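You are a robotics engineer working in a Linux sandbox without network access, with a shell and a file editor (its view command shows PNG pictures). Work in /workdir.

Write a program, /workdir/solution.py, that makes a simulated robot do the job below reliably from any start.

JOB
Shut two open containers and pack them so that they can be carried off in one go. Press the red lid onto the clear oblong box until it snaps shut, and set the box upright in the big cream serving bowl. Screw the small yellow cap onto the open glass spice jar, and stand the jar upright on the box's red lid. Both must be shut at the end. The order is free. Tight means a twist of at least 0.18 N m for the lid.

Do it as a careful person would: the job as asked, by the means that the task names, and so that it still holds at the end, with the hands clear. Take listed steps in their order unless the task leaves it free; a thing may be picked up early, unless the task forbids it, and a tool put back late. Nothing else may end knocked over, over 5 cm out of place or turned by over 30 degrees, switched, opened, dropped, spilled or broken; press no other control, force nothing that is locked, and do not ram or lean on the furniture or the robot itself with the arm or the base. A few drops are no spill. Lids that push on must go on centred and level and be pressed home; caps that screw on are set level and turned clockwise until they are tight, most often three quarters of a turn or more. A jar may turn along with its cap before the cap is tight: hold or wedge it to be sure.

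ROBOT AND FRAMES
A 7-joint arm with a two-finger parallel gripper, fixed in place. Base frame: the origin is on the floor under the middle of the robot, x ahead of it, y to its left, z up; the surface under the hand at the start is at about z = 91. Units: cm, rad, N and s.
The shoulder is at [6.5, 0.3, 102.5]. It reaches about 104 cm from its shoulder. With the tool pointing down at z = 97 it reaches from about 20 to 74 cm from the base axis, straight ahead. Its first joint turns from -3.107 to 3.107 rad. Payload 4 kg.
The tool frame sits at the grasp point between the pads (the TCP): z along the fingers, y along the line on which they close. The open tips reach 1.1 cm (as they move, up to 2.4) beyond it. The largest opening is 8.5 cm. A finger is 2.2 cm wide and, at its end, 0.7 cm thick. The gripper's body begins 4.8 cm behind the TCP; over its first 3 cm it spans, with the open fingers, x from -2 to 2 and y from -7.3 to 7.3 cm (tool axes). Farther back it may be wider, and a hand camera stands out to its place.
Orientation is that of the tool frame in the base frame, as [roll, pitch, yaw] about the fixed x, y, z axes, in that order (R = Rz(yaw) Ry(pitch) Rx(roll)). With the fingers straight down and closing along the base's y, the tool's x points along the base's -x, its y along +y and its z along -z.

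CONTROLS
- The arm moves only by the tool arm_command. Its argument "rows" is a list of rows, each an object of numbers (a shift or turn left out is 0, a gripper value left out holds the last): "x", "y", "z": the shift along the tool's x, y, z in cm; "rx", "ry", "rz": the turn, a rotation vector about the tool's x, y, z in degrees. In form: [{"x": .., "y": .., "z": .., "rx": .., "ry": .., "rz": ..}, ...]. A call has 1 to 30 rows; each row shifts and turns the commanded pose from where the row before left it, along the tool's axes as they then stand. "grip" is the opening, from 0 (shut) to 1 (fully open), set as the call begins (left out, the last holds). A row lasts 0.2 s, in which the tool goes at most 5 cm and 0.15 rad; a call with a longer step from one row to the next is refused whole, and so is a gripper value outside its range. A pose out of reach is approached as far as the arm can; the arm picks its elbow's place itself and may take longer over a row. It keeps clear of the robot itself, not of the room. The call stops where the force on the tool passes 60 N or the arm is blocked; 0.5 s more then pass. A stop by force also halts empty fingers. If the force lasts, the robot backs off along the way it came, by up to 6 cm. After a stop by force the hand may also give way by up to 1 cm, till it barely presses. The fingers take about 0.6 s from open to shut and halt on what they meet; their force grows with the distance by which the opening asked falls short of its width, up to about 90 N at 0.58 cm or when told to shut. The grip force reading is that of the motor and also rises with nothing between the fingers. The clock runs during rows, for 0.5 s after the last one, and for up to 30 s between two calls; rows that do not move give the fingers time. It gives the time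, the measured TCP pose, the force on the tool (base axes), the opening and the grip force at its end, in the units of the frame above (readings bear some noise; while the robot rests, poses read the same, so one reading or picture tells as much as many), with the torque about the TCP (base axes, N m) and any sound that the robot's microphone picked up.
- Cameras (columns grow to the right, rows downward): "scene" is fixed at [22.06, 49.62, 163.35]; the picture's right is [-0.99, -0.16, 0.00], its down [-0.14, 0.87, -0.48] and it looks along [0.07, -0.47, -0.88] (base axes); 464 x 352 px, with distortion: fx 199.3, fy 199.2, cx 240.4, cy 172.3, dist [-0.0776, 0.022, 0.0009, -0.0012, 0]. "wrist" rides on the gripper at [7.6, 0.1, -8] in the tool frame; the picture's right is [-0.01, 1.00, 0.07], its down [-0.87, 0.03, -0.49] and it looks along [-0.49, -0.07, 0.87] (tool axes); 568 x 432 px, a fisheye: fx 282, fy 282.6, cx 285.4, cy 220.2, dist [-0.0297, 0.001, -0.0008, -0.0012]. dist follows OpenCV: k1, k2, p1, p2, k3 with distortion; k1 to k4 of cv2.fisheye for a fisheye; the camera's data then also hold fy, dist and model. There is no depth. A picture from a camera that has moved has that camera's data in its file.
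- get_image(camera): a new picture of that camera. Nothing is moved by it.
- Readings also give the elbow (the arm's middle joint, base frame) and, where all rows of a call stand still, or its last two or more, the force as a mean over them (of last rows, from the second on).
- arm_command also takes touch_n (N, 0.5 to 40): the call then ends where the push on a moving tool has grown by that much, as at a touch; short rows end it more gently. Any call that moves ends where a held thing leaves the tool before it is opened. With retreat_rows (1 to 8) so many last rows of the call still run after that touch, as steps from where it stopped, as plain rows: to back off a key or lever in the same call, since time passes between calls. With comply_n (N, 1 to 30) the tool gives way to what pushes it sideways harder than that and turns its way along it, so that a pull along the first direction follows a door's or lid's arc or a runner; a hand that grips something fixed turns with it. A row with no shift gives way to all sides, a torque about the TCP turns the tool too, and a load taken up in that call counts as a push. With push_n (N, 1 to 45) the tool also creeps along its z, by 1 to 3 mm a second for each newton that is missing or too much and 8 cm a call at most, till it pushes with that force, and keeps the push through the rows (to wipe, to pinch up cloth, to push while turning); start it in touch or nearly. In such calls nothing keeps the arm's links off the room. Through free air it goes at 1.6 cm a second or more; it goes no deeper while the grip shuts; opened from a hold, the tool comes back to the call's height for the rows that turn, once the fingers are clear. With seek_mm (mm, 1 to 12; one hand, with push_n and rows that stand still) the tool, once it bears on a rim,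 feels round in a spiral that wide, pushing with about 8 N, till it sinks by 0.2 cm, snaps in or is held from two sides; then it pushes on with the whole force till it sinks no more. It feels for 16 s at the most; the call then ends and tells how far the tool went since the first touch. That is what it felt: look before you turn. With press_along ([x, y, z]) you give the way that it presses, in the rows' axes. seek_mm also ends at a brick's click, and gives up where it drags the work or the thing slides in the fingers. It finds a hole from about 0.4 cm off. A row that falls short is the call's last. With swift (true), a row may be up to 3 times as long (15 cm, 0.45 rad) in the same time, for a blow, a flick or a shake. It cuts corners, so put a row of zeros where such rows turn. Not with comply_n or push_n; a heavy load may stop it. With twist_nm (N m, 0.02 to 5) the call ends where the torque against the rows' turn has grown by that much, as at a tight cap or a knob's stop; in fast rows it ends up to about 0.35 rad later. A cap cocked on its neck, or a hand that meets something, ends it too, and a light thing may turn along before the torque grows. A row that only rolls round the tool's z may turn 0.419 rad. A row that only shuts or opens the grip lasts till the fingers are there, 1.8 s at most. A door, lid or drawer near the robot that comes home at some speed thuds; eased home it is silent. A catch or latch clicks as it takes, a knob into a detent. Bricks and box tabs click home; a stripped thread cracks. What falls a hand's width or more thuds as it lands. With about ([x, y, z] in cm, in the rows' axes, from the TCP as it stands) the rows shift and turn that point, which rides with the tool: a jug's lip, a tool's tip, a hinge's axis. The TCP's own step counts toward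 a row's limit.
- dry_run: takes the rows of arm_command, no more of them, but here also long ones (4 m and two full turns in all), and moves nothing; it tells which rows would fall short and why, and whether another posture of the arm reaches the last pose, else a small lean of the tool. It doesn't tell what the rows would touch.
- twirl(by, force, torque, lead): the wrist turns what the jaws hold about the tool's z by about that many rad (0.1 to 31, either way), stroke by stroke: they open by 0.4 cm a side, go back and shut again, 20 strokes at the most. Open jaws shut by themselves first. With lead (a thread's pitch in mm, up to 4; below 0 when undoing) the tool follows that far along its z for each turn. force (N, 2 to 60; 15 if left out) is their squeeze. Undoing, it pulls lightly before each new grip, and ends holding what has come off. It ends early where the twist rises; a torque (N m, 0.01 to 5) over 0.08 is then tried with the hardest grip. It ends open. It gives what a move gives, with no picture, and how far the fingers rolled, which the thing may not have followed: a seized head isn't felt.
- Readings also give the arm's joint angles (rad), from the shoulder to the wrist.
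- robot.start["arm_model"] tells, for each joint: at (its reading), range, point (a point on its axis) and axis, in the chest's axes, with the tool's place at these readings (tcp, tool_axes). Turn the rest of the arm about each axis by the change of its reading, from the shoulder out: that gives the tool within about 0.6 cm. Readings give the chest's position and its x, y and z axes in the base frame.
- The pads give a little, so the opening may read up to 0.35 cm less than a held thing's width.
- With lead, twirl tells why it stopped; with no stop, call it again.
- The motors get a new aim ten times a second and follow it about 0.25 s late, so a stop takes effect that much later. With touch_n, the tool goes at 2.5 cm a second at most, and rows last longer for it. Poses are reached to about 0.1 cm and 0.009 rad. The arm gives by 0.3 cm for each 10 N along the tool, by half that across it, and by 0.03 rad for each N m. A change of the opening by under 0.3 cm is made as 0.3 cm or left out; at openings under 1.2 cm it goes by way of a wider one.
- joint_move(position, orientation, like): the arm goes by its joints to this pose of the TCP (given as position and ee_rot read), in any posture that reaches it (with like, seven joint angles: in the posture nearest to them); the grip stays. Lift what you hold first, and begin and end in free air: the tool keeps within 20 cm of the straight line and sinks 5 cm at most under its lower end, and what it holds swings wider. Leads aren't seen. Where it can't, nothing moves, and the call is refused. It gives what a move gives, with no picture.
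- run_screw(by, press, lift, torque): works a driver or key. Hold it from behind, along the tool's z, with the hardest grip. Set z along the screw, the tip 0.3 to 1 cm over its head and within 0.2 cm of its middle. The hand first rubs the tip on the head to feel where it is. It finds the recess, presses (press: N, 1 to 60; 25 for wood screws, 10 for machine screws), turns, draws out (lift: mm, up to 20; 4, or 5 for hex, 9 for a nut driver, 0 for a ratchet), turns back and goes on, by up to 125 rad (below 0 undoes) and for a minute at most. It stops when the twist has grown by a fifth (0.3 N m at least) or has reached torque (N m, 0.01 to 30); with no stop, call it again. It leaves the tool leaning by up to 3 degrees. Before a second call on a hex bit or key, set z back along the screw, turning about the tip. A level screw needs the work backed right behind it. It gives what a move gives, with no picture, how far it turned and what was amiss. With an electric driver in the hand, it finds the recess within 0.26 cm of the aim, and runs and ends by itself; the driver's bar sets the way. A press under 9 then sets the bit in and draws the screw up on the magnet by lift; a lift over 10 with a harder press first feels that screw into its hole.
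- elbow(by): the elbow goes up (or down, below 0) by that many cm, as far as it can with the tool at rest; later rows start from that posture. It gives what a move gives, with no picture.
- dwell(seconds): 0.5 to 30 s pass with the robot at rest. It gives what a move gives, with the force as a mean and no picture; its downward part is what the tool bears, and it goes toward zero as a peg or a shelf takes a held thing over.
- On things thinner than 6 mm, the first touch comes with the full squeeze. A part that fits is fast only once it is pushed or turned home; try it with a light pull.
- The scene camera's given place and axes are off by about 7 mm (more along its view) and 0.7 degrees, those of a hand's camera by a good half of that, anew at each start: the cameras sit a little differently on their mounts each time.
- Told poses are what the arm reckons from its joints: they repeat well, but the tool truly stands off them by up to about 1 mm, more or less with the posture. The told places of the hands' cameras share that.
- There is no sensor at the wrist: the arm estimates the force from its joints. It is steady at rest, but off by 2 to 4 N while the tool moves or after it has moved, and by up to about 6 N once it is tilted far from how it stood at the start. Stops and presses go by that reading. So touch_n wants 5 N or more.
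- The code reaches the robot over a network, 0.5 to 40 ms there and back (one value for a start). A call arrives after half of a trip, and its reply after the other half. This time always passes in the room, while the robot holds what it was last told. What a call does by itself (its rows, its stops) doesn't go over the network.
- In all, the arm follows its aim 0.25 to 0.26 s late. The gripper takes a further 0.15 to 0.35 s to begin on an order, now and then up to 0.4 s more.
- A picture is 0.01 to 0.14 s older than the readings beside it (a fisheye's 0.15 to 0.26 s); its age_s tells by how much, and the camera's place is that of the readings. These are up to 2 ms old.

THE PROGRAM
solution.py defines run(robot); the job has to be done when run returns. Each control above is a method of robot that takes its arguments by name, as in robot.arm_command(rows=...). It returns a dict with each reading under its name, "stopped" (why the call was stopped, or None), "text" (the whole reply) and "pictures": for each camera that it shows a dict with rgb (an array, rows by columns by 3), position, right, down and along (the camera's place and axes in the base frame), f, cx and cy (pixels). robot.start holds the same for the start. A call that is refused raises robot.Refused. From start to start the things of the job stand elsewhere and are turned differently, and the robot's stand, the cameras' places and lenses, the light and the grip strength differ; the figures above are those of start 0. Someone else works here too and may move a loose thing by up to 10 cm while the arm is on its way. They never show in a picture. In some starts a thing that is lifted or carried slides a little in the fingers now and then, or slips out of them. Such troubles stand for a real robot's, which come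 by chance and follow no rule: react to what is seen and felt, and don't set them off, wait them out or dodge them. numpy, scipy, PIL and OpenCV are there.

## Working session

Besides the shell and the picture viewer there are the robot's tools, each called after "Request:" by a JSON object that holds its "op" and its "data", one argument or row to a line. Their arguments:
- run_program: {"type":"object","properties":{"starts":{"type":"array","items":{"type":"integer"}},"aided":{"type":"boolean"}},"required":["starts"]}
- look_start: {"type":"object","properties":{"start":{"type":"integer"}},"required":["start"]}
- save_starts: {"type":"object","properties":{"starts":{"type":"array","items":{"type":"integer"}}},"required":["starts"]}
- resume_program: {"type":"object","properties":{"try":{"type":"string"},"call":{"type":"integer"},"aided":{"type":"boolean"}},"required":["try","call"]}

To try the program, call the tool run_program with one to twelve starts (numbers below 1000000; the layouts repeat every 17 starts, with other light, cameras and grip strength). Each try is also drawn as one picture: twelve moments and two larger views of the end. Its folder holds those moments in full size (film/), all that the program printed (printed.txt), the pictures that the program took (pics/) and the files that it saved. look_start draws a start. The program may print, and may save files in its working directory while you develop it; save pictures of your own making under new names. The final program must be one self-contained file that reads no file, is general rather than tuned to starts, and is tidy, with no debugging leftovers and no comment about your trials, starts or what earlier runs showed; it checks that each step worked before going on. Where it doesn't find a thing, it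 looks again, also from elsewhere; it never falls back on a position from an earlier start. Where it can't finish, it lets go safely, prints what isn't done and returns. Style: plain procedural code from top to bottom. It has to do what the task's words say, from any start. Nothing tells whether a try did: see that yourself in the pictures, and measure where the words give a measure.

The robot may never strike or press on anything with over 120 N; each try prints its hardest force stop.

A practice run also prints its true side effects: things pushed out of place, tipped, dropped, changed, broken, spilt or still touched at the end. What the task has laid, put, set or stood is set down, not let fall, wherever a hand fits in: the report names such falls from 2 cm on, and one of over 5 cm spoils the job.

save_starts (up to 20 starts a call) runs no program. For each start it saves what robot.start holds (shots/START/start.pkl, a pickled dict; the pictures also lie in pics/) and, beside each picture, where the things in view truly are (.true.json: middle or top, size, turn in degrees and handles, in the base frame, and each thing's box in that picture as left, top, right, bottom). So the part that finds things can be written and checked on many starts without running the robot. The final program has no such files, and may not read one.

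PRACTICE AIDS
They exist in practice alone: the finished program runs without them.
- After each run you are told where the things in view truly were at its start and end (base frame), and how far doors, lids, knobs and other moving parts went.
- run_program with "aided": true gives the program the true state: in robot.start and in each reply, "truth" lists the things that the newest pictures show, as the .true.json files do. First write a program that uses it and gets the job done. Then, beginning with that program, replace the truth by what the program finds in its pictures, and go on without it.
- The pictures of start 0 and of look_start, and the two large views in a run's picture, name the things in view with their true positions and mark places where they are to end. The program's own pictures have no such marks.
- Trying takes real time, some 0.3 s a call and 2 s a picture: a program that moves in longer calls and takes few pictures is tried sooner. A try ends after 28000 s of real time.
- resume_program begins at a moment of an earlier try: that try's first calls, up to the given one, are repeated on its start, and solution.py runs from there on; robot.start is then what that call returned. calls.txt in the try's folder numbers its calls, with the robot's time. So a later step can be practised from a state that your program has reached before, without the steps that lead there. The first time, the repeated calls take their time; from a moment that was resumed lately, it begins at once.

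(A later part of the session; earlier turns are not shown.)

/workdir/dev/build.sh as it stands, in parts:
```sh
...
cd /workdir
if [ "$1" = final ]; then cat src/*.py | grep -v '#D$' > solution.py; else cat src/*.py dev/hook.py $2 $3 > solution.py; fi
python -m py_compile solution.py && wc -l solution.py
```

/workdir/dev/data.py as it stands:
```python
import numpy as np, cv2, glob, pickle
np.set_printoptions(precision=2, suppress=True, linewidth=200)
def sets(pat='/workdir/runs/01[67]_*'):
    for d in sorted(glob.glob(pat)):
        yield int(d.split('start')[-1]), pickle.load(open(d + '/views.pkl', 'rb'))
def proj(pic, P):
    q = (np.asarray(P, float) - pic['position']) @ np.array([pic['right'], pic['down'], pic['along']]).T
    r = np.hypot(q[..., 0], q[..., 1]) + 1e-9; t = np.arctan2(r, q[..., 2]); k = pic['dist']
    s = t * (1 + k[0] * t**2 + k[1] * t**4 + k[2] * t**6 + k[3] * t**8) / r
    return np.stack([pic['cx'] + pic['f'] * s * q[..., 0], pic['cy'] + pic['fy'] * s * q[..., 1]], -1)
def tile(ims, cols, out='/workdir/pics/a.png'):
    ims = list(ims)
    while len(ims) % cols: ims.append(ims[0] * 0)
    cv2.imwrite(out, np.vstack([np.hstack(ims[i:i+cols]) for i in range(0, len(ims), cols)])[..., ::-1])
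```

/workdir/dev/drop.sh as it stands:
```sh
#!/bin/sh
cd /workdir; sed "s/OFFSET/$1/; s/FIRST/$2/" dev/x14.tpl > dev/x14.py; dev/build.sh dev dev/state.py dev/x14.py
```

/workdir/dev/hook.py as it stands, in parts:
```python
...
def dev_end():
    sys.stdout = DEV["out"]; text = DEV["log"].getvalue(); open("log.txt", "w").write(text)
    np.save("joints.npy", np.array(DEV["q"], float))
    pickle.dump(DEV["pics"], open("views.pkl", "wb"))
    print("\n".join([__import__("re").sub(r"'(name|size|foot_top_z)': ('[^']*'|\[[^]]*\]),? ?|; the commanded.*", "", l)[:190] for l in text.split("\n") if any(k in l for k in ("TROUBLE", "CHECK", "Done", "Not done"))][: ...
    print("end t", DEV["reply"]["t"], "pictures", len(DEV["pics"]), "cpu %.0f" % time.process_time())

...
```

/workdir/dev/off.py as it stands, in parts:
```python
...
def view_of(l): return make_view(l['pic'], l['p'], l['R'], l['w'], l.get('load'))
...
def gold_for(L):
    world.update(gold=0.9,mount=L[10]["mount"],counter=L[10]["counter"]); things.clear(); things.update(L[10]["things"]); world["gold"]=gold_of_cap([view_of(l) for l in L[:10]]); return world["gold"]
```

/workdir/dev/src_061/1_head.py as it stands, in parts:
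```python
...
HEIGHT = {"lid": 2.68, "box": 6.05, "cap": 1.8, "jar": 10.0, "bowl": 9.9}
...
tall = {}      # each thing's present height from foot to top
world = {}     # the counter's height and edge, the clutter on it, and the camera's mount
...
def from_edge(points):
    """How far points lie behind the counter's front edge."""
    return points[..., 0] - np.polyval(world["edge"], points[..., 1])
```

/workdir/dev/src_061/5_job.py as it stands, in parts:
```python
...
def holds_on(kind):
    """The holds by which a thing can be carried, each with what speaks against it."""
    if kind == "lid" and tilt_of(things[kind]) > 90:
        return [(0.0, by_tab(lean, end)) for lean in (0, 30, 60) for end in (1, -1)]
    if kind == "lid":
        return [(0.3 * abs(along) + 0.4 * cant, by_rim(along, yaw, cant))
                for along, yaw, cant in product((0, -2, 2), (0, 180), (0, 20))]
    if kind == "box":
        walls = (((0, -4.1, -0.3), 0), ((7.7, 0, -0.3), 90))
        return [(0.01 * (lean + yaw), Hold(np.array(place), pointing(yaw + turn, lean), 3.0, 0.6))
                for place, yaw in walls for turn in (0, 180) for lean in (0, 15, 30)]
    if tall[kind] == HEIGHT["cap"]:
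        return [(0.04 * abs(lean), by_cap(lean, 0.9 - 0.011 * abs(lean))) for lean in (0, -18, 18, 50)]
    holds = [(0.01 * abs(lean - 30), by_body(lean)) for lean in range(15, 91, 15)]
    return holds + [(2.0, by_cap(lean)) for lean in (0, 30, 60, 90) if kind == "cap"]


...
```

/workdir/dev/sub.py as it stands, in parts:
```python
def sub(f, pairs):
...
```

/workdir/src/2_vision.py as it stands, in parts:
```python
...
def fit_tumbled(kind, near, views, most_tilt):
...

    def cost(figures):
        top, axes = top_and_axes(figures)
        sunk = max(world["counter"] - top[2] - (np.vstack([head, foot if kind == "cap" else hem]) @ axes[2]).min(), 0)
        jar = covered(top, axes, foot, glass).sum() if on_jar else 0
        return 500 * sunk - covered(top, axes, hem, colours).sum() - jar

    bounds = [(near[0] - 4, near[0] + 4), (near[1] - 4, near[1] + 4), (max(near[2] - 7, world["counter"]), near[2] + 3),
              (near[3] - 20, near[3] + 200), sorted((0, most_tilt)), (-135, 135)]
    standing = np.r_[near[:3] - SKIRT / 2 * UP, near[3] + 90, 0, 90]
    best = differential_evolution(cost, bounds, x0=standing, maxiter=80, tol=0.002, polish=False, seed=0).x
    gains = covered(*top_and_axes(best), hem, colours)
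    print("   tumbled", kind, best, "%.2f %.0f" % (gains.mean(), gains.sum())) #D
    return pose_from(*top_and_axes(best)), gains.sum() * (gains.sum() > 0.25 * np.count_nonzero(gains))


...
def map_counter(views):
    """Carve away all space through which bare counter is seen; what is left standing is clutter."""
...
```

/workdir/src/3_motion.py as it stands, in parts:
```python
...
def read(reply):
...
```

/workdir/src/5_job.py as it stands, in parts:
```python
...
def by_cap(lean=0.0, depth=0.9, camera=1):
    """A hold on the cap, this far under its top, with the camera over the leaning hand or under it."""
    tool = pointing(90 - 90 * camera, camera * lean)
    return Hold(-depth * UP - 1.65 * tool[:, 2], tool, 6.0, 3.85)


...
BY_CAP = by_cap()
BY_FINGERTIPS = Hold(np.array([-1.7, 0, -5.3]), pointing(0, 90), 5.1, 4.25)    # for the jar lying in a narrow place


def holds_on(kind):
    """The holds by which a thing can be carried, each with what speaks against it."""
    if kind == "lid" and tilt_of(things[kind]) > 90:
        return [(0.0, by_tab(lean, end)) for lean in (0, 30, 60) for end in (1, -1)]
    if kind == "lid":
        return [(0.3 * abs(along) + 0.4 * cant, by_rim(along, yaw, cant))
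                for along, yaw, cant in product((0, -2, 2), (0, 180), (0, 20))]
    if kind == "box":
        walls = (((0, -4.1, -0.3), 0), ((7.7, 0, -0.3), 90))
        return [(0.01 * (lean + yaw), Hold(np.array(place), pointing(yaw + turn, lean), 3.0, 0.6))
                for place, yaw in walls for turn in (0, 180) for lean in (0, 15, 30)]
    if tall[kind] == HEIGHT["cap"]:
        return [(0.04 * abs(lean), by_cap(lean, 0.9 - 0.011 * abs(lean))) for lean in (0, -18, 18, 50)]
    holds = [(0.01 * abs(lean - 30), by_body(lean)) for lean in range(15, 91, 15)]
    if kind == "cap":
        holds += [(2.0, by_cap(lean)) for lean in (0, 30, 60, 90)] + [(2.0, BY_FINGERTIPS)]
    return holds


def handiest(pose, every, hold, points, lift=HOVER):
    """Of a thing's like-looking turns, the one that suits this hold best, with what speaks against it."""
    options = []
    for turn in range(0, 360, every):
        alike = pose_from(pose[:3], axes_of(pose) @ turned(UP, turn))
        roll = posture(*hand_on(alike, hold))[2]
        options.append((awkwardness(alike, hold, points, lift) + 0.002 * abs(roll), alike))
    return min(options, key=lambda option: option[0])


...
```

Request:
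{"op": "resume_program", "data": {
  "try": "062_start61",
  "call": 173,
  "aided": true
}}

```text
start 61: the program ran to its end; ended at 519 s after 50 calls; force stops 0; side effects: cumin jar tipped; cumin jar was dropped, not set down; picture: runs/069_start61/film.png
truly, at the start (base frame, cm): food box middle [64.8, -10.9, 93.6], turned 175.0 degrees; serving bowl top [58.4, -37.2, 91.4], turned -97.0 degrees; cumin jar middle [50.2, -4.4, 95.6], turned 64.0 degrees; lid middle [53.7, 17.8, 92.4], turned -64.0 degrees; lid middle [48.6, -18.2, 91.5], turned -56.0 degrees; pepper mill head middle [65.3, 7.3, 104.9], turned to 0.0 degrees (shut 0.0, open 360.0); pepper mill middle [65.3, 7.3, 96.6], turned -73.0 degrees; serving bowl middle [58.4, -37.2, 95.6], turned -97.0 degrees; salt shaker middle [73.4, -0.5, 95.0], turned -121.0 degrees
truly, at the end (base frame, cm): food box middle [64.7, -12.2, 93.6], turned 173.0 degrees; serving bowl top [58.4, -37.2, 91.4], turned -97.0 degrees; cumin jar middle [65.3, -12.1, 93.2], turned 86.0 degrees; lid middle [53.7, 17.8, 92.4], turned -64.0 degrees; pepper mill head middle [65.3, 7.3, 104.9], turned to 0.0 degrees (shut 0.0, open 360.0); pepper mill middle [65.3, 7.3, 96.6], turned -73.0 degrees; lid middle [69.7, -12.4, 93.2], turned 86.0 degrees; salt shaker middle [73.4, -0.5, 95.0], turned -121.0 degrees; serving bowl middle [58.4, -37.2, 95.6], turned -97.0 degrees
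truly, parts that move: pepper mill head turns from 0 (shut) to 360 (open) degrees: 0 at the start, 0 to 0 on the way, 0 at the end; citrus press lever turns from 143 (shut) to 0 (open) degrees: -0 at the start, -0 to -0 on the way, -0 at the end
CHECK dropped [('lid', [53.7, 17.8, 92.4], 0), ('box', [64.8, -10.8, 93.6], 0), ('cap', [69.9, -10.3, 93.2], 90), ('jar', [65.5, -10.2, 93.2], 90), ('bowl', [58.4, -37.2, 95.6], 0)]
CHECK tilted cap [ 70.59 -10.38  93.21] 89 {'centre': [69.9, -10.3, 93.2], 'yaw': 89.0, 'tilt': 90, }
CHECK tilted cap [ 70.67 -10.4   93.47] 87 {'centre': [69.9, -10.3, 93.2], 'yaw': 89.0, 'tilt': 90, }
TROUBLE tighten the hand met something on its way to the cap
CHECK tilted cap [ 70.43 -11.96  93.3 ] 87 {'centre': [69.7, -11.9, 93.2], 'yaw': 87.0, 'tilt': 90, }
TROUBLE tighten the hand met something on its way to the cap
CHECK tilted cap [ 70.44 -12.33  93.21] 88 {'centre': [69.7, -12.2, 93.2], 'yaw': 85.0, 'tilt': 90, }
TROUBLE tighten the hand met something on its way to the cap
CHECK 1 [('lid', [53.7, 17.8, 92.4], 0), ('box', [64.7, -12.2, 93.6], 0), ('cap', [69.7, -12.4, 93.2], 90), ('jar', [65.3, -12.1, 93.2], 90), ('bowl', [58.4, -37.2, 95.6], 0)]
end t 518.7 pictures 8 cpu 41
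```

```bash
cd /workdir && grep -n "choose cap\|trouble t\|gripped" runs/069_start61/log.txt | cut -c1-150 | head -9
```

```text
15:   choose cap [3602.3, 1983.4, 712.4, 178.2, 35.5, 42.4, 5235.9, 2011.2, 343.2, 16.1, 56.3]
16:   choose cap [4386.7, 2221.8, 728.6, 179.0, 30.8, 13.3, 5581.4, 2151.0, 343.9, 12.9, 13.4]
17:   choose cap [4378.7, 2226.6, 733.6, 191.0, 31.5, 13.3, 5586.9, 2153.2, 356.1, 17.9, 13.4]
20:  trouble t 431.7 [69.48 -9.56  7.86] F [0.5, 0.6, -0.9] Mz -0.05 w 6.04 q7 -3 [0.06 0.12] ('box', [64.6, -12.0, 93.6], 174.0, 0) ('jar', [65.3, -1
26:   choose cap [3597.0, 2023.5, 709.4, 183.2, 45.7, 50.4, 5086.0, 2023.4, 331.3, 18.6, 60.8]
27:   choose cap [4379.3, 2282.5, 745.8, 191.3, 35.0, 19.5, 5440.5, 2183.2, 343.8, 19.5, 16.0]
28:   choose cap [4376.9, 2281.9, 745.9, 207.2, 49.3, 18.6, 5433.3, 2180.6, 349.3, 23.4, 16.0]
30:  trouble t 469.8 [ 69.33 -12.35   8.11] F [-0.9, 1.2, 3.0] Mz -0.15 w 6.04 q7 10 [ 0.06 -0.09] ('box', [64.6, -11.9, 93.6], 174.0, 0) ('jar', [65.
36:   choose cap [3940.0, 2253.6, 835.9, 216.5, 54.1, 46.3, 5673.8, 2256.8, 438.1, 19.9, 60.2]
```

```bash
cd /workdir && sed -i 's/\[(2.0, BY_FINGERTIPS)\]/[(1.0, BY_FINGERTIPS)]/' src/5_job.py && dev/drop.sh "(-4.5, 0.0, -1.0), turned((0, 1, 0), -50) @ arm['tool']" "4:5"
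```

```text
1689 solution.py
```

Request:
{"op": "resume_program", "data": {
  "try": "062_start61",
  "call": 173,
  "aided": true
}}

```text
start 61: the program ran to its end; ended at 522 s after 50 calls; force stops 0; side effects: cumin jar tipped; cumin jar was dropped, not set down; picture: runs/070_start61/film.png
truly, at the start (base frame, cm): food box middle [64.8, -10.9, 93.6], turned 175.0 degrees; serving bowl top [58.4, -37.2, 91.4], turned -97.0 degrees; cumin jar middle [50.2, -4.4, 95.6], turned 64.0 degrees; lid middle [53.7, 17.8, 92.4], turned -64.0 degrees; lid middle [48.6, -18.2, 91.5], turned -56.0 degrees; pepper mill head middle [65.3, 7.3, 104.9], turned to 0.0 degrees (shut 0.0, open 360.0); pepper mill middle [65.3, 7.3, 96.6], turned -73.0 degrees; serving bowl middle [58.4, -37.2, 95.6], turned -97.0 degrees; salt shaker middle [73.4, -0.5, 95.0], turned -121.0 degrees
truly, at the end (base frame, cm): food box middle [65.2, -10.6, 93.6], turned 178.0 degrees; serving bowl top [58.4, -37.2, 91.4], turned -97.0 degrees; cumin jar middle [66.0, -10.7, 93.2], turned 98.0 degrees; lid middle [53.7, 17.8, 92.4], turned -64.0 degrees; pepper mill head middle [65.3, 7.3, 104.9], turned to 0.0 degrees (shut 0.0, open 360.0); pepper mill middle [65.3, 7.3, 96.6], turned -73.0 degrees; lid middle [70.4, -10.1, 93.2], turned 98.0 degrees; salt shaker middle [73.4, -0.5, 95.0], turned -121.0 degrees; serving bowl middle [58.4, -37.2, 95.6], turned -97.0 degrees
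truly, parts that move: pepper mill head turns from 0 (shut) to 360 (open) degrees: 0 at the start, 0 to 0 on the way, 0 at the end; citrus press lever turns from 143 (shut) to 0 (open) degrees: -0 at the start, -0 to -0 on the way, -0 at the end
CHECK dropped [('lid', [53.7, 17.8, 92.4], 0), ('box', [65.0, -10.7, 93.6], 0), ('cap', [70.3, -10.1, 93.2], 90), ('jar', [65.9, -10.6, 93.2], 90), ('bowl', [58.4, -37.2, 95.6], 0)]
CHECK tilted cap [ 70.86 -10.04  93.35] 89 {'centre': [70.3, -10.1, 93.2], 'yaw': 96.0, 'tilt': 90, }
CHECK tilted cap [ 70.89 -10.12  93.38] 90 {'centre': [70.3, -10.1, 93.2], 'yaw': 96.0, 'tilt': 90, }
TROUBLE tighten the hand met something on its way to the cap
CHECK tilted cap [71.03 -9.75 93.3 ] 89 {'centre': [70.4, -9.8, 93.2], 'yaw': 97.0, 'tilt': 90, }
TROUBLE tighten the hand met something on its way to the cap
CHECK tilted cap [71.02 -9.89 93.27] 90 {'centre': [70.4, -9.9, 93.2], 'yaw': 98.0, 'tilt': 90, }
TROUBLE tighten the hand met something on its way to the cap
CHECK 1 [('lid', [53.7, 17.8, 92.4], 0), ('box', [65.2, -10.6, 93.6], 0), ('cap', [70.4, -10.1, 93.2], 90), ('jar', [66.0, -10.7, 93.2], 90), ('bowl', [58.4, -37.2, 95.6], 0)]
end t 522.1 pictures 8 cpu 46
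```

```bash
cd /workdir && grep -n "trouble t\|gripped" runs/070_start61/log.txt | cut -c1-150 | head -5
```

```text
19:  trouble t 434.4 [ 65.56 -10.2    7.84] F [-1.1, -0.1, 0.5] Mz -0.06 w 5.08 q7 4 [-0.    0.09] ('box', [65.0, -10.7, 93.6], 176.0, 0) ('jar', [65.
29:  trouble t 473.4 [ 65.81 -10.9    8.43] F [-1.1, 1.5, 2.0] Mz -0.14 w 5.08 q7 16 [ 0.02 -0.11] ('box', [65.1, -9.9, 93.6], 178.0, 0) ('jar', [65.9
39:  trouble t 512.3 [ 65.89 -10.93   8.1 ] F [-1.2, 0.9, -0.2] Mz -0.07 w 5.08 q7 17 [-0.   -0.07] ('box', [65.2, -10.4, 93.6], 178.0, 0) ('jar', [66
```

```bash
cd /workdir && sed -i 's/sorted((0, most_tilt)), (-135, 135)\]/sorted((0, most_tilt)), (-135, 135) if kind == "lid" else (89.9, 90.1)]/' src/2_vision.py && dev/drop.sh "(-4.5, 0.0, -1.0), turned((0, 1, 0), -50) @ arm['tool']" "4:5"
```

```text
1689 solution.py
```

Request:
{"op": "resume_program", "data": {
  "try": "062_start61",
  "call": 173,
  "aided": true
}}

```text
start 61: the program ran to its end; ended at 519 s after 50 calls; force stops 0; side effects: cumin jar tipped; cumin jar was dropped, not set down; food box was let fall 4 cm into its place; picture: runs/071_start61/film.png
truly, at the start (base frame, cm): food box middle [64.8, -10.9, 93.6], turned 175.0 degrees; serving bowl top [58.4, -37.2, 91.4], turned -97.0 degrees; cumin jar middle [50.2, -4.4, 95.6], turned 64.0 degrees; lid middle [53.7, 17.8, 92.4], turned -64.0 degrees; lid middle [48.6, -18.2, 91.5], turned -56.0 degrees; pepper mill head middle [65.3, 7.3, 104.9], turned to 0.0 degrees (shut 0.0, open 360.0); pepper mill middle [65.3, 7.3, 96.6], turned -73.0 degrees; serving bowl middle [58.4, -37.2, 95.6], turned -97.0 degrees; salt shaker middle [73.4, -0.5, 95.0], turned -121.0 degrees
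truly, at the end (base frame, cm): food box middle [65.1, -10.9, 93.6], turned 175.0 degrees; serving bowl top [58.4, -37.2, 91.4], turned -97.0 degrees; cumin jar middle [65.9, -11.8, 93.2], turned -89.0 degrees; lid middle [53.7, 17.8, 92.4], turned -64.0 degrees; pepper mill head middle [65.3, 7.3, 104.9], turned to 0.0 degrees (shut 0.0, open 360.0); pepper mill middle [65.3, 7.3, 96.6], turned -73.0 degrees; lid middle [70.4, -11.7, 93.2], turned 91.0 degrees; salt shaker middle [73.4, -0.5, 95.0], turned -121.0 degrees; serving bowl middle [58.4, -37.2, 95.6], turned -97.0 degrees
truly, parts that move: pepper mill head turns from 0 (shut) to 360 (open) degrees: 0 at the start, 0 to 0 on the way, 0 at the end; citrus press lever turns from 143 (shut) to 0 (open) degrees: -0 at the start, -0 to -0 on the way, -0 at the end
CHECK dropped [('lid', [53.7, 17.8, 92.4], 0), ('box', [65.0, -10.7, 93.6], 0), ('cap', [70.3, -10.1, 93.2], 90), ('jar', [65.9, -10.6, 93.2], 90), ('bowl', [58.4, -37.2, 95.6], 0)]
CHECK tilted cap [ 70.94 -10.03  93.04] 89 {'centre': [70.3, -10.1, 93.2], 'yaw': 96.0, 'tilt': 90, }
CHECK tilted cap [ 70.96 -10.04  93.14] 90 {'centre': [70.3, -10.1, 93.2], 'yaw': 96.0, 'tilt': 90, }
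TROUBLE tighten the hand met something on its way to the cap
CHECK tilted cap [ 71.09 -11.6   93.  ] 91 {'centre': [70.4, -11.6, 93.1], 'yaw': 92.0, 'tilt': 90, }
TROUBLE tighten the hand met something on its way to the cap
CHECK tilted cap [ 71.11 -11.55  93.11] 87 {'centre': [70.4, -11.6, 93.2], 'yaw': 92.0, 'tilt': 90, }
TROUBLE tighten the hand met something on its way to the cap
CHECK 1 [('lid', [53.7, 17.8, 92.4], 0), ('box', [65.1, -10.9, 93.6], 0), ('cap', [70.4, -11.7, 93.2], 90), ('jar', [65.9, -11.8, 93.2], 90), ('bowl', [58.4, -37.2, 95.6], 0)]
end t 518.7 pictures 8 cpu 41
```

```bash
cd /workdir && grep -n "trouble t\|gripped" runs/071_start61/log.txt | cut -c1-150 | head -5
```

```text
19:  trouble t 431.6 [ 65.77 -10.69   5.29] F [-1.0, 0.4, 1.0] Mz 0.0 w 5.04 q7 8 [ 0.01 -0.  ] ('box', [65.1, -10.6, 93.6], 175.0, 0) ('jar', [65.9, 
29:  trouble t 471.4 [ 65.86 -11.76   8.07] F [0.4, 1.9, 2.0] Mz 0.06 w 5.12 q7 10 [-0.01  0.01] ('box', [65.1, -10.8, 93.6], 175.0, 0) ('jar', [66.0,
39:  trouble t 508.4 [ 69.98 -11.62   7.94] F [-0.2, 0.5, 1.2] Mz -0.15 w 6.04 q7 11 [ 0.05 -0.  ] ('box', [65.1, -10.9, 93.6], 175.0, 0) ('jar', [65.
```

```bash
cd /workdir && cat > dev/e.py <<'EOF'
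import sys; sys.path.insert(0,'dev')
from sub import sub
sub('src/5_job.py',[(("BY_FINGERTIPS = Hold","\n\ndef holds_on"),""),(('''    if kind == "cap":
        holds +=''',"\n\ndef handiest"),"""    return holds + [(2.0, by_cap(lean)) for lean in (0, 30, 60, 90) if kind == "cap"]
""")])
sub('dev/hook.py',[('if any(k in l for k in ("TROUBLE", "CHECK", "Done", "Not done"))','if any(k in l for k in ("TROUBLE", "CHECK t", "CHECK l", "Done", "Not done"))')])
EOF
python dev/e.py; grep -n -B2 -A4 "^BY_CAP" src/5_job.py; dev/build.sh dev; cp -r src dev/src_072
```

```text
34-
35-
36:BY_CAP = by_cap()
37-
38-
39-def holds_on(kind):
40-    """The holds by which a thing can be carried, each with what speaks against it."""
1660 solution.py
```

Request:
{"op": "run_program", "data": {
  "starts": [59,68,69,70,71,72,73,74,75,76,77,78],
  "aided": true
}}

```text
start 59: the program ran to its end; ended at 907 s after 417 calls; force stops 0; side effects: food box/cap on the floor; food box/cap was dropped, not set down; cumin jar/cap was dropped, not set down; picture: runs/072_start59/film.png
truly, at the start (base frame, cm): food box middle [54.9, 5.1, 94.7], turned 122.0 degrees; serving bowl top [53.9, -28.8, 92.4], turned -19.0 degrees; cumin jar middle [72.9, -4.1, 96.6], turned -131.0 degrees; lid middle [55.3, 24.8, 93.5], turned -90.0 degrees; lid middle [46.5, -6.2, 92.5], turned -113.0 degrees; pepper mill head middle [71.7, 18.4, 105.9], turned to 0.0 degrees (shut 0.0, open 360.0); pepper mill middle [71.7, 18.4, 97.6], turned -135.0 degrees
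truly, at the end (base frame, cm): food box middle [47.1, 13.4, 94.7], turned 130.0 degrees; serving bowl top [53.9, -28.8, 92.4], turned -19.0 degrees; cumin jar middle [59.9, -8.9, 96.6], turned 175.0 degrees; lid middle [21.6, 8.5, 5.4], turned -95.0 degrees; serving bowl middle [53.9, -28.8, 96.6], turned -19.0 degrees; lid middle [59.9, -8.9, 101.1], turned -115.0 degrees
truly, parts that move: pepper mill head turns from 0 (shut) to 360 (open) degrees: 0 at the start, 0 to 0 on the way, 0 at the end; citrus press lever turns from 143 (shut) to 0 (open) degrees: -0 at the start, -0 to -0 on the way, -0 at the end
TROUBLE tighten stopped in row 10: the held thing left the tool
CHECK tilted cap [58.7   2.41 93.52] 90 {'centre': [59.0, 1.8, 93.8], 'yaw': 21.0, 'tilt': 90, }
CHECK tilted cap [58.75  2.36 93.53] 90 {'centre': [59.0, 1.8, 93.8], 'yaw': 21.0, 'tilt': 90, }
TROUBLE tighten stopped in row 4: the held thing left the tool
TROUBLE shut_box stopped in row 23: the held thing left the tool
TROUBLE lost sight of lid {'centre': [21.4, 8.5, 5.4], 'yaw': -96.0, 'tilt': 29, }
TROUBLE lost sight of lid {'centre': [21.5, 8.5, 5.4], 'yaw': -96.0, 'tilt': 29, }
TROUBLE lost sight of lid {'centre': [21.6, 8.5, 5.4], 'yaw': -95.0, 'tilt': 29, }
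TROUBLE gave up (dev)
end t 907.2 pictures 91 cpu 93

start 68: the program ran to its end; ended at 707 s after 309 calls; force stops 0; side effects: none; picture: runs/072_start68/film.png
truly, at the start (base frame, cm): food box middle [70.9, 6.1, 94.0], turned -81.0 degrees; serving bowl top [57.6, -26.8, 91.8], turned 74.0 degrees; cumin jar middle [50.4, 13.0, 96.0], turned -9.0 degrees; lid middle [49.5, 41.2, 92.8], turned -108.0 degrees; lid middle [47.0, -0.4, 91.9], turned -37.0 degrees; pepper mill head middle [64.9, 25.2, 105.3], turned to 0.0 degrees (shut 0.0, open 360.0); serving bowl middle [57.6, -26.8, 96.0], turned 74.0 degrees; pepper mill middle [64.9, 25.2, 96.9], turned -47.0 degrees; salt shaker middle [68.6, 18.7, 95.4], turned -56.0 degrees
truly, at the end (base frame, cm): food box middle [57.5, -26.7, 96.4], turned 2.0 degrees; serving bowl top [57.6, -26.8, 91.8], turned 74.0 degrees; cumin jar middle [57.7, -26.7, 104.8], turned 126.0 degrees; lid middle [57.6, -26.8, 99.3], turned -178.0 degrees; lid middle [57.8, -26.7, 109.2], turned 173.0 degrees; serving bowl middle [57.6, -26.8, 96.0], turned 74.0 degrees
truly, parts that move: pepper mill head turns from 0 (shut) to 360 (open) degrees: 0 at the start, 0 to 0 on the way, 0 at the end; kitchen scale tare button slides from 0 (shut) to 2 (open) mm: -0 at the start, -0 to -0 on the way, -0 at the end; citrus press lever turns from 143 (shut) to 0 (open) degrees: -0 at the start, -0 to -0 on the way, -0 at the end
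Done.
end t 706.9 pictures 63 cpu 78

start 69: the program ran to its end; ended at 677 s after 302 calls; force stops 0; side effects: none; picture: runs/072_start69/film.png
truly, at the start (base frame, cm): food box middle [46.9, -0.8, 93.9], turned -48.0 degrees; serving bowl top [48.8, -35.8, 91.6], turned 86.0 degrees; cumin jar middle [72.9, -30.3, 95.8], turned 149.0 degrees; lid middle [48.8, 18.6, 92.7], turned -56.0 degrees; lid middle [45.5, -17.3, 91.7], turned -106.0 degrees; serving bowl middle [48.8, -35.8, 95.8], turned 86.0 degrees; salt shaker middle [64.8, 4.8, 95.2], turned -116.0 degrees
truly, at the end (base frame, cm): food box middle [48.6, -35.9, 96.3], turned -1.0 degrees; cumin jar middle [48.8, -35.9, 104.6], turned -45.0 degrees; lid middle [48.7, -35.9, 99.2], turned -1.0 degrees; lid middle [48.9, -35.9, 109.1], turned -136.0 degrees; serving bowl middle [48.7, -35.8, 95.8], turned 86.0 degrees
truly, parts that move: pepper mill head turns from 0 (shut) to 360 (open) degrees: 0 at the start, 0 to 0 on the way, 0 at the end; citrus press lever turns from 143 (shut) to 0 (open) degrees: -0 at the start, -0 to -0 on the way, -0 at the end
Done.
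end t 677.0 pictures 62 cpu 73

start 70: the program ran to its end; ended at 648 s after 282 calls; force stops 0; side effects: none; picture: runs/072_start70/film.png
truly, at the start (base frame, cm): food box middle [53.2, 7.3, 94.3], turned -89.0 degrees; serving bowl top [53.5, -27.3, 92.1], turned -95.0 degrees; cumin jar middle [66.1, -6.3, 96.3], turned -65.0 degrees; lid middle [48.4, 34.8, 93.1], turned -120.0 degrees; pepper mill head middle [61.0, 18.7, 105.6], turned to 0.0 degrees (shut 0.0, open 360.0); pepper mill middle [61.0, 18.7, 97.2], turned -133.0 degrees; lid middle [42.2, -2.1, 92.2], turned -57.0 degrees; salt shaker middle [67.3, 11.7, 95.7], turned -84.0 degrees; potato masher middle [67.3, 43.7, 94.2], turned 111.0 degrees
truly, at the end (base frame, cm): food box middle [53.2, -27.4, 96.7], turned -180.0 degrees; cumin jar middle [53.2, -27.3, 105.1], turned 96.0 degrees; lid middle [53.3, -27.4, 99.6], turned -180.0 degrees; lid middle [53.3, -27.2, 109.5], turned 149.0 degrees; serving bowl middle [53.3, -27.3, 96.3], turned -95.0 degrees; pepper mill head middle [61.0, 18.7, 105.6], turned to 0.0 degrees (shut 0.0, open 360.0)
truly, parts that move: pepper mill head turns from 0 (shut) to 360 (open) degrees: 0 at the start, 0 to 0 on the way, 0 at the end; citrus press lever turns from 143 (shut) to 0 (open) degrees: -0 at the start, -0 to -0 on the way, -0 at the end
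Done.
end t 648.3 pictures 59 cpu 73

start 71: the program ran to its end; ended at 690 s after 303 calls; force stops 0; side effects: none; picture: runs/072_start71/film.png
truly, at the start (base frame, cm): food box middle [49.3, 12.7, 94.7], turned 85.0 degrees; serving bowl top [54.2, -21.2, 92.5], turned 88.0 degrees; cumin jar middle [70.7, 9.2, 96.7], turned 56.0 degrees; lid middle [49.5, 34.4, 93.5], turned -120.0 degrees; lid middle [49.8, -3.1, 92.6], turned -42.0 degrees; pepper mill head middle [64.7, 22.6, 106.0], turned to 0.0 degrees (shut 0.0, open 360.0); serving bowl middle [54.2, -21.2, 96.7], turned 88.0 degrees; pepper mill middle [64.7, 22.6, 97.6], turned -32.0 degrees; salt shaker middle [72.7, 17.5, 96.1], turned -38.0 degrees
truly, at the end (base frame, cm): food box middle [54.1, -21.1, 97.1], turned 0.0 degrees; cumin jar middle [54.2, -21.3, 105.5], turned 178.0 degrees; lid middle [54.2, -21.2, 100.0], turned -180.0 degrees; lid middle [54.3, -21.3, 109.9], turned -117.0 degrees; serving bowl middle [54.2, -21.2, 96.7], turned 88.0 degrees
truly, parts that move: pepper mill head turns from 0 (shut) to 360 (open) degrees: 0 at the start, 0 to 0 on the way, 0 at the end; kitchen scale tare button slides from 0 (shut) to 2 (open) mm: -0 at the start, -0 to -0 on the way, -0 at the end; citrus press lever turns from 143 (shut) to 0 (open) degrees: -0 at the start, -0 to -0 on the way, -0 at the end
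Done.
end t 689.8 pictures 63 cpu 74

start 72: the program ran to its end; ended at 1011 s after 440 calls; force stops 0; side effects: none; picture: runs/072_start72/film.png
truly, at the start (base frame, cm): food box middle [60.2, -2.5, 93.8], turned 91.0 degrees; serving bowl top [47.6, -40.4, 91.6], turned 175.0 degrees; cumin jar middle [70.2, -5.9, 95.8], turned 1.0 degrees; lid middle [42.8, 30.0, 92.6], turned -102.0 degrees; lid middle [50.8, -14.2, 91.7], turned -104.0 degrees; serving bowl middle [47.6, -40.4, 95.8], turned 175.0 degrees
truly, at the end (base frame, cm): food box middle [47.5, -40.4, 96.2], turned -178.0 degrees; cumin jar middle [47.6, -40.5, 104.6], turned 114.0 degrees; lid middle [47.5, -40.4, 99.1], turned -178.0 degrees; lid middle [47.7, -40.5, 109.0], turned -117.0 degrees; serving bowl middle [47.6, -40.4, 95.8], turned 175.0 degrees
truly, parts that move: pepper mill head turns from 0 (shut) to 360 (open) degrees: 0 at the start, 0 to 0 on the way, 0 at the end; citrus press lever turns from 143 (shut) to 0 (open) degrees: -0 at the start, -0 to -0 on the way, -0 at the end
TROUBLE shut_box stopped in row 9: the held thing left the tool
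CHECK tilted lid [58.62 -4.16 98.71] 18 {'centre': [58.8, -3.9, 97.8], 'yaw': 178.0, 'tilt': 16, }
TROUBLE shut_box the lid slipped out of the fingers
CHECK tilted lid [58.39 -5.01 98.56] 20 {'centre': [58.6, -4.7, 97.6], 'yaw': 178.0, 'tilt': 18, }
TROUBLE shut_box the lid slipped out of the fingers
CHECK tilted lid [58.66 -8.74 95.29] 47 {'centre': [58.8, -8.2, 94.9], 'yaw': 176.0, 'tilt': 46, }
TROUBLE shut_box the arm fell short of its aim
CHECK tilted lid [58.64 -8.75 95.37] 47 {'centre': [58.8, -8.2, 94.9], 'yaw': 176.0, 'tilt': 46, }
TROUBLE shut_box the arm fell short of its aim
CHECK tilted lid [58.67 -8.74 95.52] 47 {'centre': [58.8, -8.2, 94.9], 'yaw': 176.0, 'tilt': 46, }
Done.
end t 1011.1 pictures 82 cpu 112

start 73: the program ran to its end; ended at 668 s after 298 calls; force stops 0; side effects: none; picture: runs/072_start73/film.png
truly, at the start (base frame, cm): food box middle [54.8, 5.7, 94.8], turned -145.0 degrees; serving bowl top [50.1, -36.1, 92.6], turned 98.0 degrees; cumin jar middle [64.6, -15.3, 96.8], turned 79.0 degrees; lid middle [51.0, 25.7, 93.6], turned -66.0 degrees; lid middle [53.9, -9.4, 92.7], turned -78.0 degrees; serving bowl middle [50.1, -36.1, 96.8], turned 98.0 degrees; salt shaker middle [70.7, 5.0, 96.2], turned -132.0 degrees; pepper mill head middle [71.4, 13.7, 106.1], turned to 0.0 degrees (shut 0.0, open 360.0); pepper mill middle [71.4, 13.7, 97.7], turned -105.0 degrees
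truly, at the end (base frame, cm): food box middle [49.9, -36.2, 97.3], turned -179.0 degrees; cumin jar middle [50.0, -36.0, 105.6], turned -119.0 degrees; lid middle [50.0, -36.2, 100.2], turned -179.0 degrees; lid middle [50.1, -35.9, 110.1], turned 40.0 degrees; serving bowl middle [50.0, -36.2, 96.8], turned 98.0 degrees
truly, parts that move: pepper mill head turns from 0 (shut) to 360 (open) degrees: 0 at the start, 0 to 0 on the way, 0 at the end; kitchen scale tare button slides from 0 (shut) to 2 (open) mm: -0 at the start, -0 to -0 on the way, -0 at the end; citrus press lever turns from 143 (shut) to 0 (open) degrees: -0 at the start, -0 to -0 on the way, -0 at the end
Done.
end t 668.5 pictures 60 cpu 71

start 74: the program ran to its end; ended at 678 s after 303 calls; force stops 0; side effects: none; picture: runs/072_start74/film.png
truly, at the start (base frame, cm): food box middle [60.1, -0.6, 93.2], turned 87.0 degrees; serving bowl top [55.8, -30.0, 91.0], turned -6.0 degrees; cumin jar middle [47.3, 7.7, 95.2], turned 43.0 degrees; lid middle [59.5, 25.9, 92.0], turned -55.0 degrees; lid middle [48.4, -12.1, 91.1], turned -80.0 degrees; serving bowl middle [55.8, -30.0, 95.2], turned -6.0 degrees
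truly, at the end (base frame, cm): food box middle [55.7, -29.9, 95.6], turned 0.0 degrees; serving bowl top [55.8, -30.0, 91.0], turned -6.0 degrees; cumin jar middle [55.8, -30.0, 104.0], turned -159.0 degrees; lid middle [55.8, -29.9, 98.5], turned 0.0 degrees; lid middle [55.9, -30.0, 108.4], turned 135.0 degrees; serving bowl middle [55.8, -30.0, 95.2], turned -6.0 degrees
truly, parts that move: pepper mill head turns from 0 (shut) to 360 (open) degrees: 0 at the start, 0 to 0 on the way, 0 at the end; citrus press lever turns from 143 (shut) to 0 (open) degrees: -0 at the start, -0 to -0 on the way, -0 at the end
Done.
end t 678.4 pictures 62 cpu 72

start 75: the program ran to its end; ended at 706 s after 328 calls; force stops 0; side effects: none; picture: runs/072_start75/film.png
truly, at the start (base frame, cm): food box middle [44.4, 3.2, 93.2], turned 88.0 degrees; serving bowl top [47.3, -36.0, 91.0], turned 167.0 degrees; cumin jar middle [77.8, -8.2, 95.2], turned 39.0 degrees; lid middle [46.7, 23.1, 92.0], turned -78.0 degrees; pepper mill head middle [66.5, 19.1, 104.5], turned to 0.0 degrees (shut 0.0, open 360.0); lid middle [44.8, -13.4, 91.1], turned -125.0 degrees; pepper mill middle [66.5, 19.1, 96.1], turned -97.0 degrees; salt shaker middle [66.9, 6.3, 94.6], turned -140.0 degrees
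truly, at the end (base frame, cm): cumin jar middle [47.0, -36.2, 104.0], turned -167.0 degrees; lid middle [47.0, -36.1, 98.5], turned 179.0 degrees; lid middle [47.1, -36.2, 108.4], turned 57.0 degrees; serving bowl middle [47.0, -36.0, 95.2], turned 167.0 degrees
truly, parts that move: pepper mill head turns from 0 (shut) to 360 (open) degrees: 0 at the start, 0 to 0 on the way, 0 at the end; citrus press lever turns from 143 (shut) to 0 (open) degrees: -0 at the start, -0 to -0 on the way, -0 at the end
Done.
end t 706.2 pictures 63 cpu 71

start 76: the program ran to its end; ended at 691 s after 312 calls; force stops 0; side effects: none; picture: runs/072_start76/film.png
truly, at the start (base frame, cm): food box middle [54.9, 5.1, 94.7], turned 122.0 degrees; serving bowl top [53.9, -28.8, 92.4], turned -19.0 degrees; cumin jar middle [72.9, -4.1, 96.6], turned -131.0 degrees; lid middle [55.3, 24.8, 93.5], turned -90.0 degrees; lid middle [46.5, -6.2, 92.5], turned -113.0 degrees; serving bowl middle [53.9, -28.8, 96.6], turned -19.0 degrees
truly, at the end (base frame, cm): cumin jar middle [53.8, -28.7, 105.5], turned -13.0 degrees; lid middle [53.8, -28.8, 100.0], turned -179.0 degrees; lid middle [53.9, -28.7, 109.9], turned 72.0 degrees; serving bowl middle [53.9, -28.8, 96.6], turned -19.0 degrees
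truly, parts that move: pepper mill head turns from 0 (shut) to 360 (open) degrees: 0 at the start, 0 to 0 on the way, 0 at the end; citrus press lever turns from 143 (shut) to 0 (open) degrees: -0 at the start, -0 to -0 on the way, -0 at the end
Done.
end t 691.4 pictures 63 cpu 68

start 77: the program ran to its end; ended at 754 s after 336 calls; force stops 0; side effects: none; picture: runs/072_start77/film.png
truly, at the start (base frame, cm): food box middle [46.9, 2.5, 93.8], turned -9.0 degrees; serving bowl top [47.3, -48.8, 91.6], turned 81.0 degrees; cumin jar middle [60.3, -8.0, 95.8], turned -126.0 degrees; lid middle [48.0, 18.8, 92.6], turned -92.0 degrees; pepper mill head middle [67.2, 9.1, 105.1], turned to 0.0 degrees (shut 0.0, open 360.0); pepper mill middle [67.2, 9.1, 96.7], turned -135.0 degrees; potato masher middle [75.0, 21.8, 93.8], turned 95.0 degrees; salt shaker middle [75.3, 3.6, 95.2], turned -58.0 degrees; lid middle [49.2, -19.8, 91.7], turned -122.0 degrees
truly, at the end (base frame, cm): food box middle [47.1, -48.8, 96.2], turned 1.0 degrees; cumin jar middle [47.2, -48.7, 104.6], turned 31.0 degrees; lid middle [47.2, -48.8, 99.1], turned 1.0 degrees; lid middle [47.4, -48.7, 109.0], turned 95.0 degrees; serving bowl middle [47.3, -48.8, 95.8], turned 81.0 degrees
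truly, parts that move: pepper mill head turns from 0 (shut) to 360 (open) degrees: 0 at the start, 0 to 0 on the way, 0 at the end; citrus press lever turns from 143 (shut) to 0 (open) degrees: -0 at the start, -0 to -0 on the way, -0 at the end; kitchen scale tare button slides from 0 (shut) to 2 (open) mm: -0 at the start, -0 to -0 on the way, -0 at the end
TROUBLE shut_box the lid slipped out of the fingers
Done.
end t 754.4 pictures 69 cpu 82

start 78: the program ran to its end; ended at 659 s after 287 calls; force stops 0; side effects: none; picture: runs/072_start78/film.png
truly, at the start (base frame, cm): food box middle [64.8, -10.9, 93.6], turned 175.0 degrees; serving bowl top [58.4, -37.2, 91.4], turned -97.0 degrees; cumin jar middle [50.2, -4.4, 95.6], turned 64.0 degrees; lid middle [53.7, 17.7, 92.4], turned -64.0 degrees; lid middle [48.6, -18.3, 91.5], turned -56.0 degrees; serving bowl middle [58.4, -37.2, 95.6], turned -97.0 degrees; pepper mill head middle [65.3, 7.3, 104.9], turned to 0.0 degrees (shut 0.0, open 360.0); pepper mill middle [65.3, 7.3, 96.6], turned -73.0 degrees; salt shaker middle [73.4, -0.5, 95.0], turned -121.0 degrees
truly, at the end (base frame, cm): food box middle [58.3, -37.2, 96.1], turned -179.0 degrees; serving bowl top [58.4, -37.2, 91.4], turned -97.0 degrees; cumin jar middle [58.5, -37.2, 104.4], turned -134.0 degrees; lid middle [58.4, -37.2, 99.0], turned 1.0 degrees; lid middle [58.6, -37.2, 108.9], turned 150.0 degrees; serving bowl middle [58.4, -37.2, 95.6], turned -97.0 degrees; pepper mill head middle [65.3, 7.3, 104.9], turned to 0.0 degrees (shut 0.0, open 360.0); pepper mill middle [65.3, 7.3, 96.6], turned -73.0 degrees
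truly, parts that move: pepper mill head turns from 0 (shut) to 360 (open) degrees: 0 at the start, 0 to 0 on the way, 0 at the end; citrus press lever turns from 143 (shut) to 0 (open) degrees: -0 at the start, -0 to -0 on the way, -0 at the end
Done.
end t 659.3 pictures 60 cpu 69
```

```bash
cd /workdir && grep "SLID\|trouble t\|choose lid\|choose box\|choose wed" runs/072_start59/log.txt | cut -c1-150; echo; grep "!!\|trouble t\|choose lid\|touch lid" runs/072_start72/log.txt | cut -c1-175 | tail -22; echo; grep -B7 -A1 "TROUBLE" runs/072_start77/log.txt | cut -c1-180
```

```text
   SLID cap [-0.11  0.01 -0.8 ] tilt 1 t 247.4 w 3.86
   choose wedging [670.7, 0.6, 669.2, 8.0, 18.8, 33.5, 18.2, 35.2]
   SLID cap [-7.79 -3.52 13.81] tilt 90 t 442.2 w 3.67
  trouble t 442.2 [58.74 -1.9  19.42] F [1.5, -1.8, -0.3] Mz -0.01 w 3.67 q7 26 [ 0.5 -0. ] ('jar', [60.5, -2.4, 93.8], 21.0, 90) ('cap', [59.0, 1.8, 
   choose wedging [42.4, 0.6, 41.8, 6.2, 2.2, 1.2, 1.5, 6.8]
   SLID cap [-3.87  0.1   5.73] tilt 0 t 585.2 w 3.59
  trouble t 585.2 [59.33 -7.91 17.74] F [0.3, -1.1, 1.7] Mz 0.05 w 3.59 q7 -41 [0.5 0. ] ('jar', [59.5, -8.1, 96.6], 174.0, 0) ('cap', [59.5, -8.1, 10
   choose wedging [42.4, 0.7, 41.8, 6.3, 2.3, 1.3, 1.5, 6.8]
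   choose lid [0.2, 17.6, 0.3, 17.3, 0.9, 11.8, 0.9, 11.4, 0.8, 24.3, 1.0, 24.1]
   SLID lid [ -2.03   8.47 108.47] tilt 25 t 791.0 w 1.05
  trouble t 791.0 [35.2   7.87 26.77] F [1.4, -0.5, 0.3] Mz -0.32 w 1.05 q7 71 [0.   0.01] ('lid', [40.0, 5.9, 7.0], -95.0, 25) stopped in row 23: the
   SLID lid [  0.9  -18.76   1.38] tilt 29 t 792.5 w 0.97

   !! t 590.5 ['stopped in row 9: the held thing left the tool; the commanded pose is now the measured one']
  trouble t 590.5 [58.64  2.06 11.82] F [-1.0, 0.5, 0.1] Mz 0.04 w 0.81 q7 -3 [0.05 0.03] ('box', [59.4, -1.7, 93.8], 179.0, 0) ('lid', [58.8, -3.9, 97.8], 178.0, 16) stopped 
   choose lid [6.3, 19.7, 3.9, 12.3, 6.9, 20.3, 4.5, 12.9, 6.7, 19.9, 4.5, 13.0]
  touch lid 7.66 t 628.1 [58.45 -2.29 10.26] F [0.0, 2.7, 1.7] Mz 0.01 w 0.0 q7 11 [ 0.12 -0.3 ] ('box', [59.4, -1.7, 93.8], 179.0, 0) ('lid', [58.8, -3.8, 97.9], 178.0, 11) s
  trouble t 634.1 [58.44 -0.52 10.73] F [0.0, 0.5, 1.3] Mz 0.09 w 1.0 q7 9 [ 0.11 -0.3 ] ('box', [59.4, -1.7, 93.8], 179.0, 0) ('lid', [58.5, -3.9, 98.0], 176.0, 9) 
   choose lid [7.3, 21.1, 7.1, 13.7, 8.2, 22.1, 7.7, 14.3, 7.7, 21.4, 7.7, 14.4]
  touch lid 7.54 t 671.2 [58.18 -3.17 10.22] F [-1.5, 1.6, 2.7] Mz 0.02 w 0.0 q7 16 [ 0.11 -0.33] ('box', [59.4, -1.7, 93.8], 179.0, 0) ('lid', [58.6, -4.7, 97.7], 178.0, 16) 
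  trouble t 676.9 [58.19 -1.47 10.53] F [0.8, 2.7, 0.6] Mz 0.14 w 1.0 q7 14 [ 0.11 -0.33] ('box', [59.4, -1.7, 93.8], 179.0, 0) ('lid', [58.4, -4.8, 98.0], 176.0, 6) 
   choose lid [22.0, 19.8, 24.0, 20.4, 26.0, 20.8, 27.8, 20.9, 18.6, 20.1, 20.8, 21.2]
   !! t 708.9 ['out of reach, approached as far as the arm can: row 29 (row 29: joint 6 at its end (1 is at the shoulder); short by 0.4 cm and 0.07 rad)']
   !! t 709.6 ['out of reach, approached as far as the arm can: row 1 (row 1: joint 6 at its end (1 is at the shoulder); short by 0.4 cm and 0.087 rad)']
  trouble t 715.4 [ 58.58 -10.25  10.81] F [-3.9, 5.1, 27.6] Mz -0.2 w 0.0 q7 -140 [-0.03  0.71] ('box', [59.4, -1.7, 93.8], 179.0, 0) ('jar', [60.1, -15.9, 95.8], 130.0, 0) (
   choose lid [23.3, 21.0, 23.8, 20.2, 27.2, 22.0, 27.6, 20.6, 19.9, 21.3, 20.7, 21.0]
   !! t 756.1 ['out of reach, approached as far as the arm can: row 29 (row 29: joint 6 at its end (1 is at the shoulder); short by 0.3 cm and 0.087 rad)']
   !! t 756.8 ['out of reach, approached as far as the arm can: row 1 (row 1: joint 6 at its end (1 is at the shoulder); short by 0.5 cm and 0.105 rad)']
  trouble t 762.6 [ 58.56 -10.3   10.43] F [-2.2, 2.6, 20.3] Mz -0.25 w 0.0 q7 -140 [-0.03  0.7 ] ('box', [59.4, -1.7, 93.8], 179.0, 0) ('jar', [60.0, -19.0, 95.8], 130.0, 0) 
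   choose lid [24.3, 22.1, 23.3, 19.7, 28.1, 23.1, 26.9, 20.1, 21.6, 22.3, 20.8, 20.5]
  touch lid 4.49 t 808.2 [58.73 -7.87  8.21] F [0.2, 2.8, -0.3] Mz -0.12 w 0.0 q7 14 [ 0.   -0.46] ('box', [59.4, -1.5, 93.8], 179.0, 0) ('lid', [58.8, -7.9, 94.9], 176.0, 47)
  touch lid 6.89 t 843.3 [59.84 -2.32  8.86] F [1.0, 2.4, 1.0] Mz 0.2 w 0.0 q7 -50 [0. 0.] ('box', [59.8, -2.4, 93.8], 178.0, 0) ('lid', [59.8, -2.4, 96.8], 178.0, 0) stopped 
   !! t 845.4 ['heard: snap']
   choose lid [4.8, 15.7, 4.6, 12.1, 5.3, 17.2, 5.2, 13.2, 5.7, 16.4, 5.2, 13.2]
  touch lid 6.77 t 885.5 [59.85 -2.36  8.74] F [0.3, 0.8, 2.2] Mz 0.22 w 0.0 q7 -6 [ 0. -0.] ('box', [59.8, -2.4, 93.8], 178.0, 0) ('lid', [59.8, -2.4, 96.7], 178.0, 0) stoppe

 #45 refine share 1.00 lid [47.96 18.65 93.72] err [-0.15  0.03  0.32  0.09] [-0.32 -0.07 -0.07 -0.07] tilt 0
   spot box 0.63
 #47 refine share 0.81 box [49.29 -1.86 96.85] err [ 0.27  0.21  0.05 -0.13] [0.   0.   0.14 0.04] tilt 0
   choose lid [0.1, 10.5, 0.1, 10.5, 0.7, 11.1, 0.7, 12.0, 0.7, 11.1, 0.8, 11.1]
 #48 refine share 1.00 lid [48.   18.53 93.54] err [-0.27 -0.01  0.14  0.14] [-1.3   0.    0.02 -0.03] tilt 0
  touch lid 2.68 t 498.3 [47.9  18.57  4.65] F [0.0, 0.3, -0.3] Mz 0.05 w 0.0 q7 61 [-0. -0.] ('lid', [48.0, 18.8, 92.6], -92.0, 0) stopped in row 30: the force on the tool chan
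   gripped lid 1.2 1.0 0.1
TROUBLE shut_box the lid slipped out of the fingers
  trouble t 512.3 [52.15 18.5   4.7 ] F [-1.0, 0.2, -0.1] Mz -0.08 w 1.0 q7 64 [0. 0.] ('lid', [48.7, 18.8, 93.1], -93.0, 12) 
```

```bash
cd /workdir && grep -B9 "TROUBLE shut_box" runs/072_start59/log.txt | cut -c1-150; cat > dev/t18.py <<'EOF'
exec(open('/workdir/dev/off.py').read())
L=pickle.load(open('/workdir/runs/072_start59/views.pkl','rb'))
tall.update(HEIGHT); gold_for(L); map_counter([view_of(x) for x in L[:10]]); print(world['edge'])
for i,l in enumerate(L):
    if 760<l['t']<792: print(i+1,l['t'],l['p'],l['held'],l['stack'][-2:],l['things']['box'][:4],from_edge(l['things']['box']))
print(np.load('runs/072_start59/joints.npy')[lambda:0] if 0 else [q[[0,8,9,10]] for q in np.load('runs/072_start59/joints.npy') if 770<q[0]<792])
EOF
python dev/t18.py
```

```text
 #62 refine share 0.87 box [48.2  15.18 97.71] err [-0.08  0.1   0.01  1.41] [ 0.    0.   -0.02  0.06] tilt 0
   choose lid [0.2, 17.6, 0.3, 17.3, 0.9, 11.8, 0.9, 11.4, 0.8, 24.3, 1.0, 24.1]
 #63 refine share 1.00 lid [55.43 24.99 94.26] err [-0.01 -0.03 -0.04  0.09] [-1.75  0.49  0.07  0.06] tilt 0
  touch lid 2.69 t 759.5 [55.45 24.87  4.66] F [0.2, -1.0, 0.6] Mz -0.29 w 0.0 q7 51 [0.   0.01] ('lid', [55.4, 25.0, 93.5], -89.0, 0) stopped in row 
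   gripped lid 1.2 1.21 21.2
 #64 refine share 0.58 box [48.37 15.16 97.71] err [-0.53  2.1   0.01  0.  ] [ 0.    0.   -0.14 -0.08] tilt 0
CHECK False box truly moved
   SLID lid [ -2.03   8.47 108.47] tilt 25 t 791.0 w 1.05
   !! t 791.0 ['stopped in row 23: the held thing left the tool; the commanded pose is now the measured one']
TROUBLE shut_box stopped in row 23: the held thing left the tool; the commanded pose is now the measured one
(np.float64(0.014285714285714285), np.float64(43.9))
64 781.7 [ 48.22  15.24 103.53] lid ['lay_lid', 'carry_over'] [ 48.2   15.18  97.71 -38.59] 4.081662058384694
65 785.5 [ 52.67  29.74 116.86] lid ['locate', 'look_at'] [ 48.2   15.18  97.71 -38.59] 4.081662058384694
[array([770.2 ,  59.63,  25.01,  96.47]), array([770.9 ,  59.73,  25.  ,  96.34]), array([771.6 ,  59.72,  24.93,  96.35]), array([772.4 ,  59.73,  25.  ,  96.4 ]), array([773.5 ,  59.73,  25.  ,  96.4 ]), array([774.6 ,  59.7 ,  24.95,  97.39]), array([781.7 ,  48.22,  15.24, 103.53]), array([785.5 ,  52.67,  29.74, 116.86]), array([791.  ,  35.2 ,   7.87, 118.43])]
```

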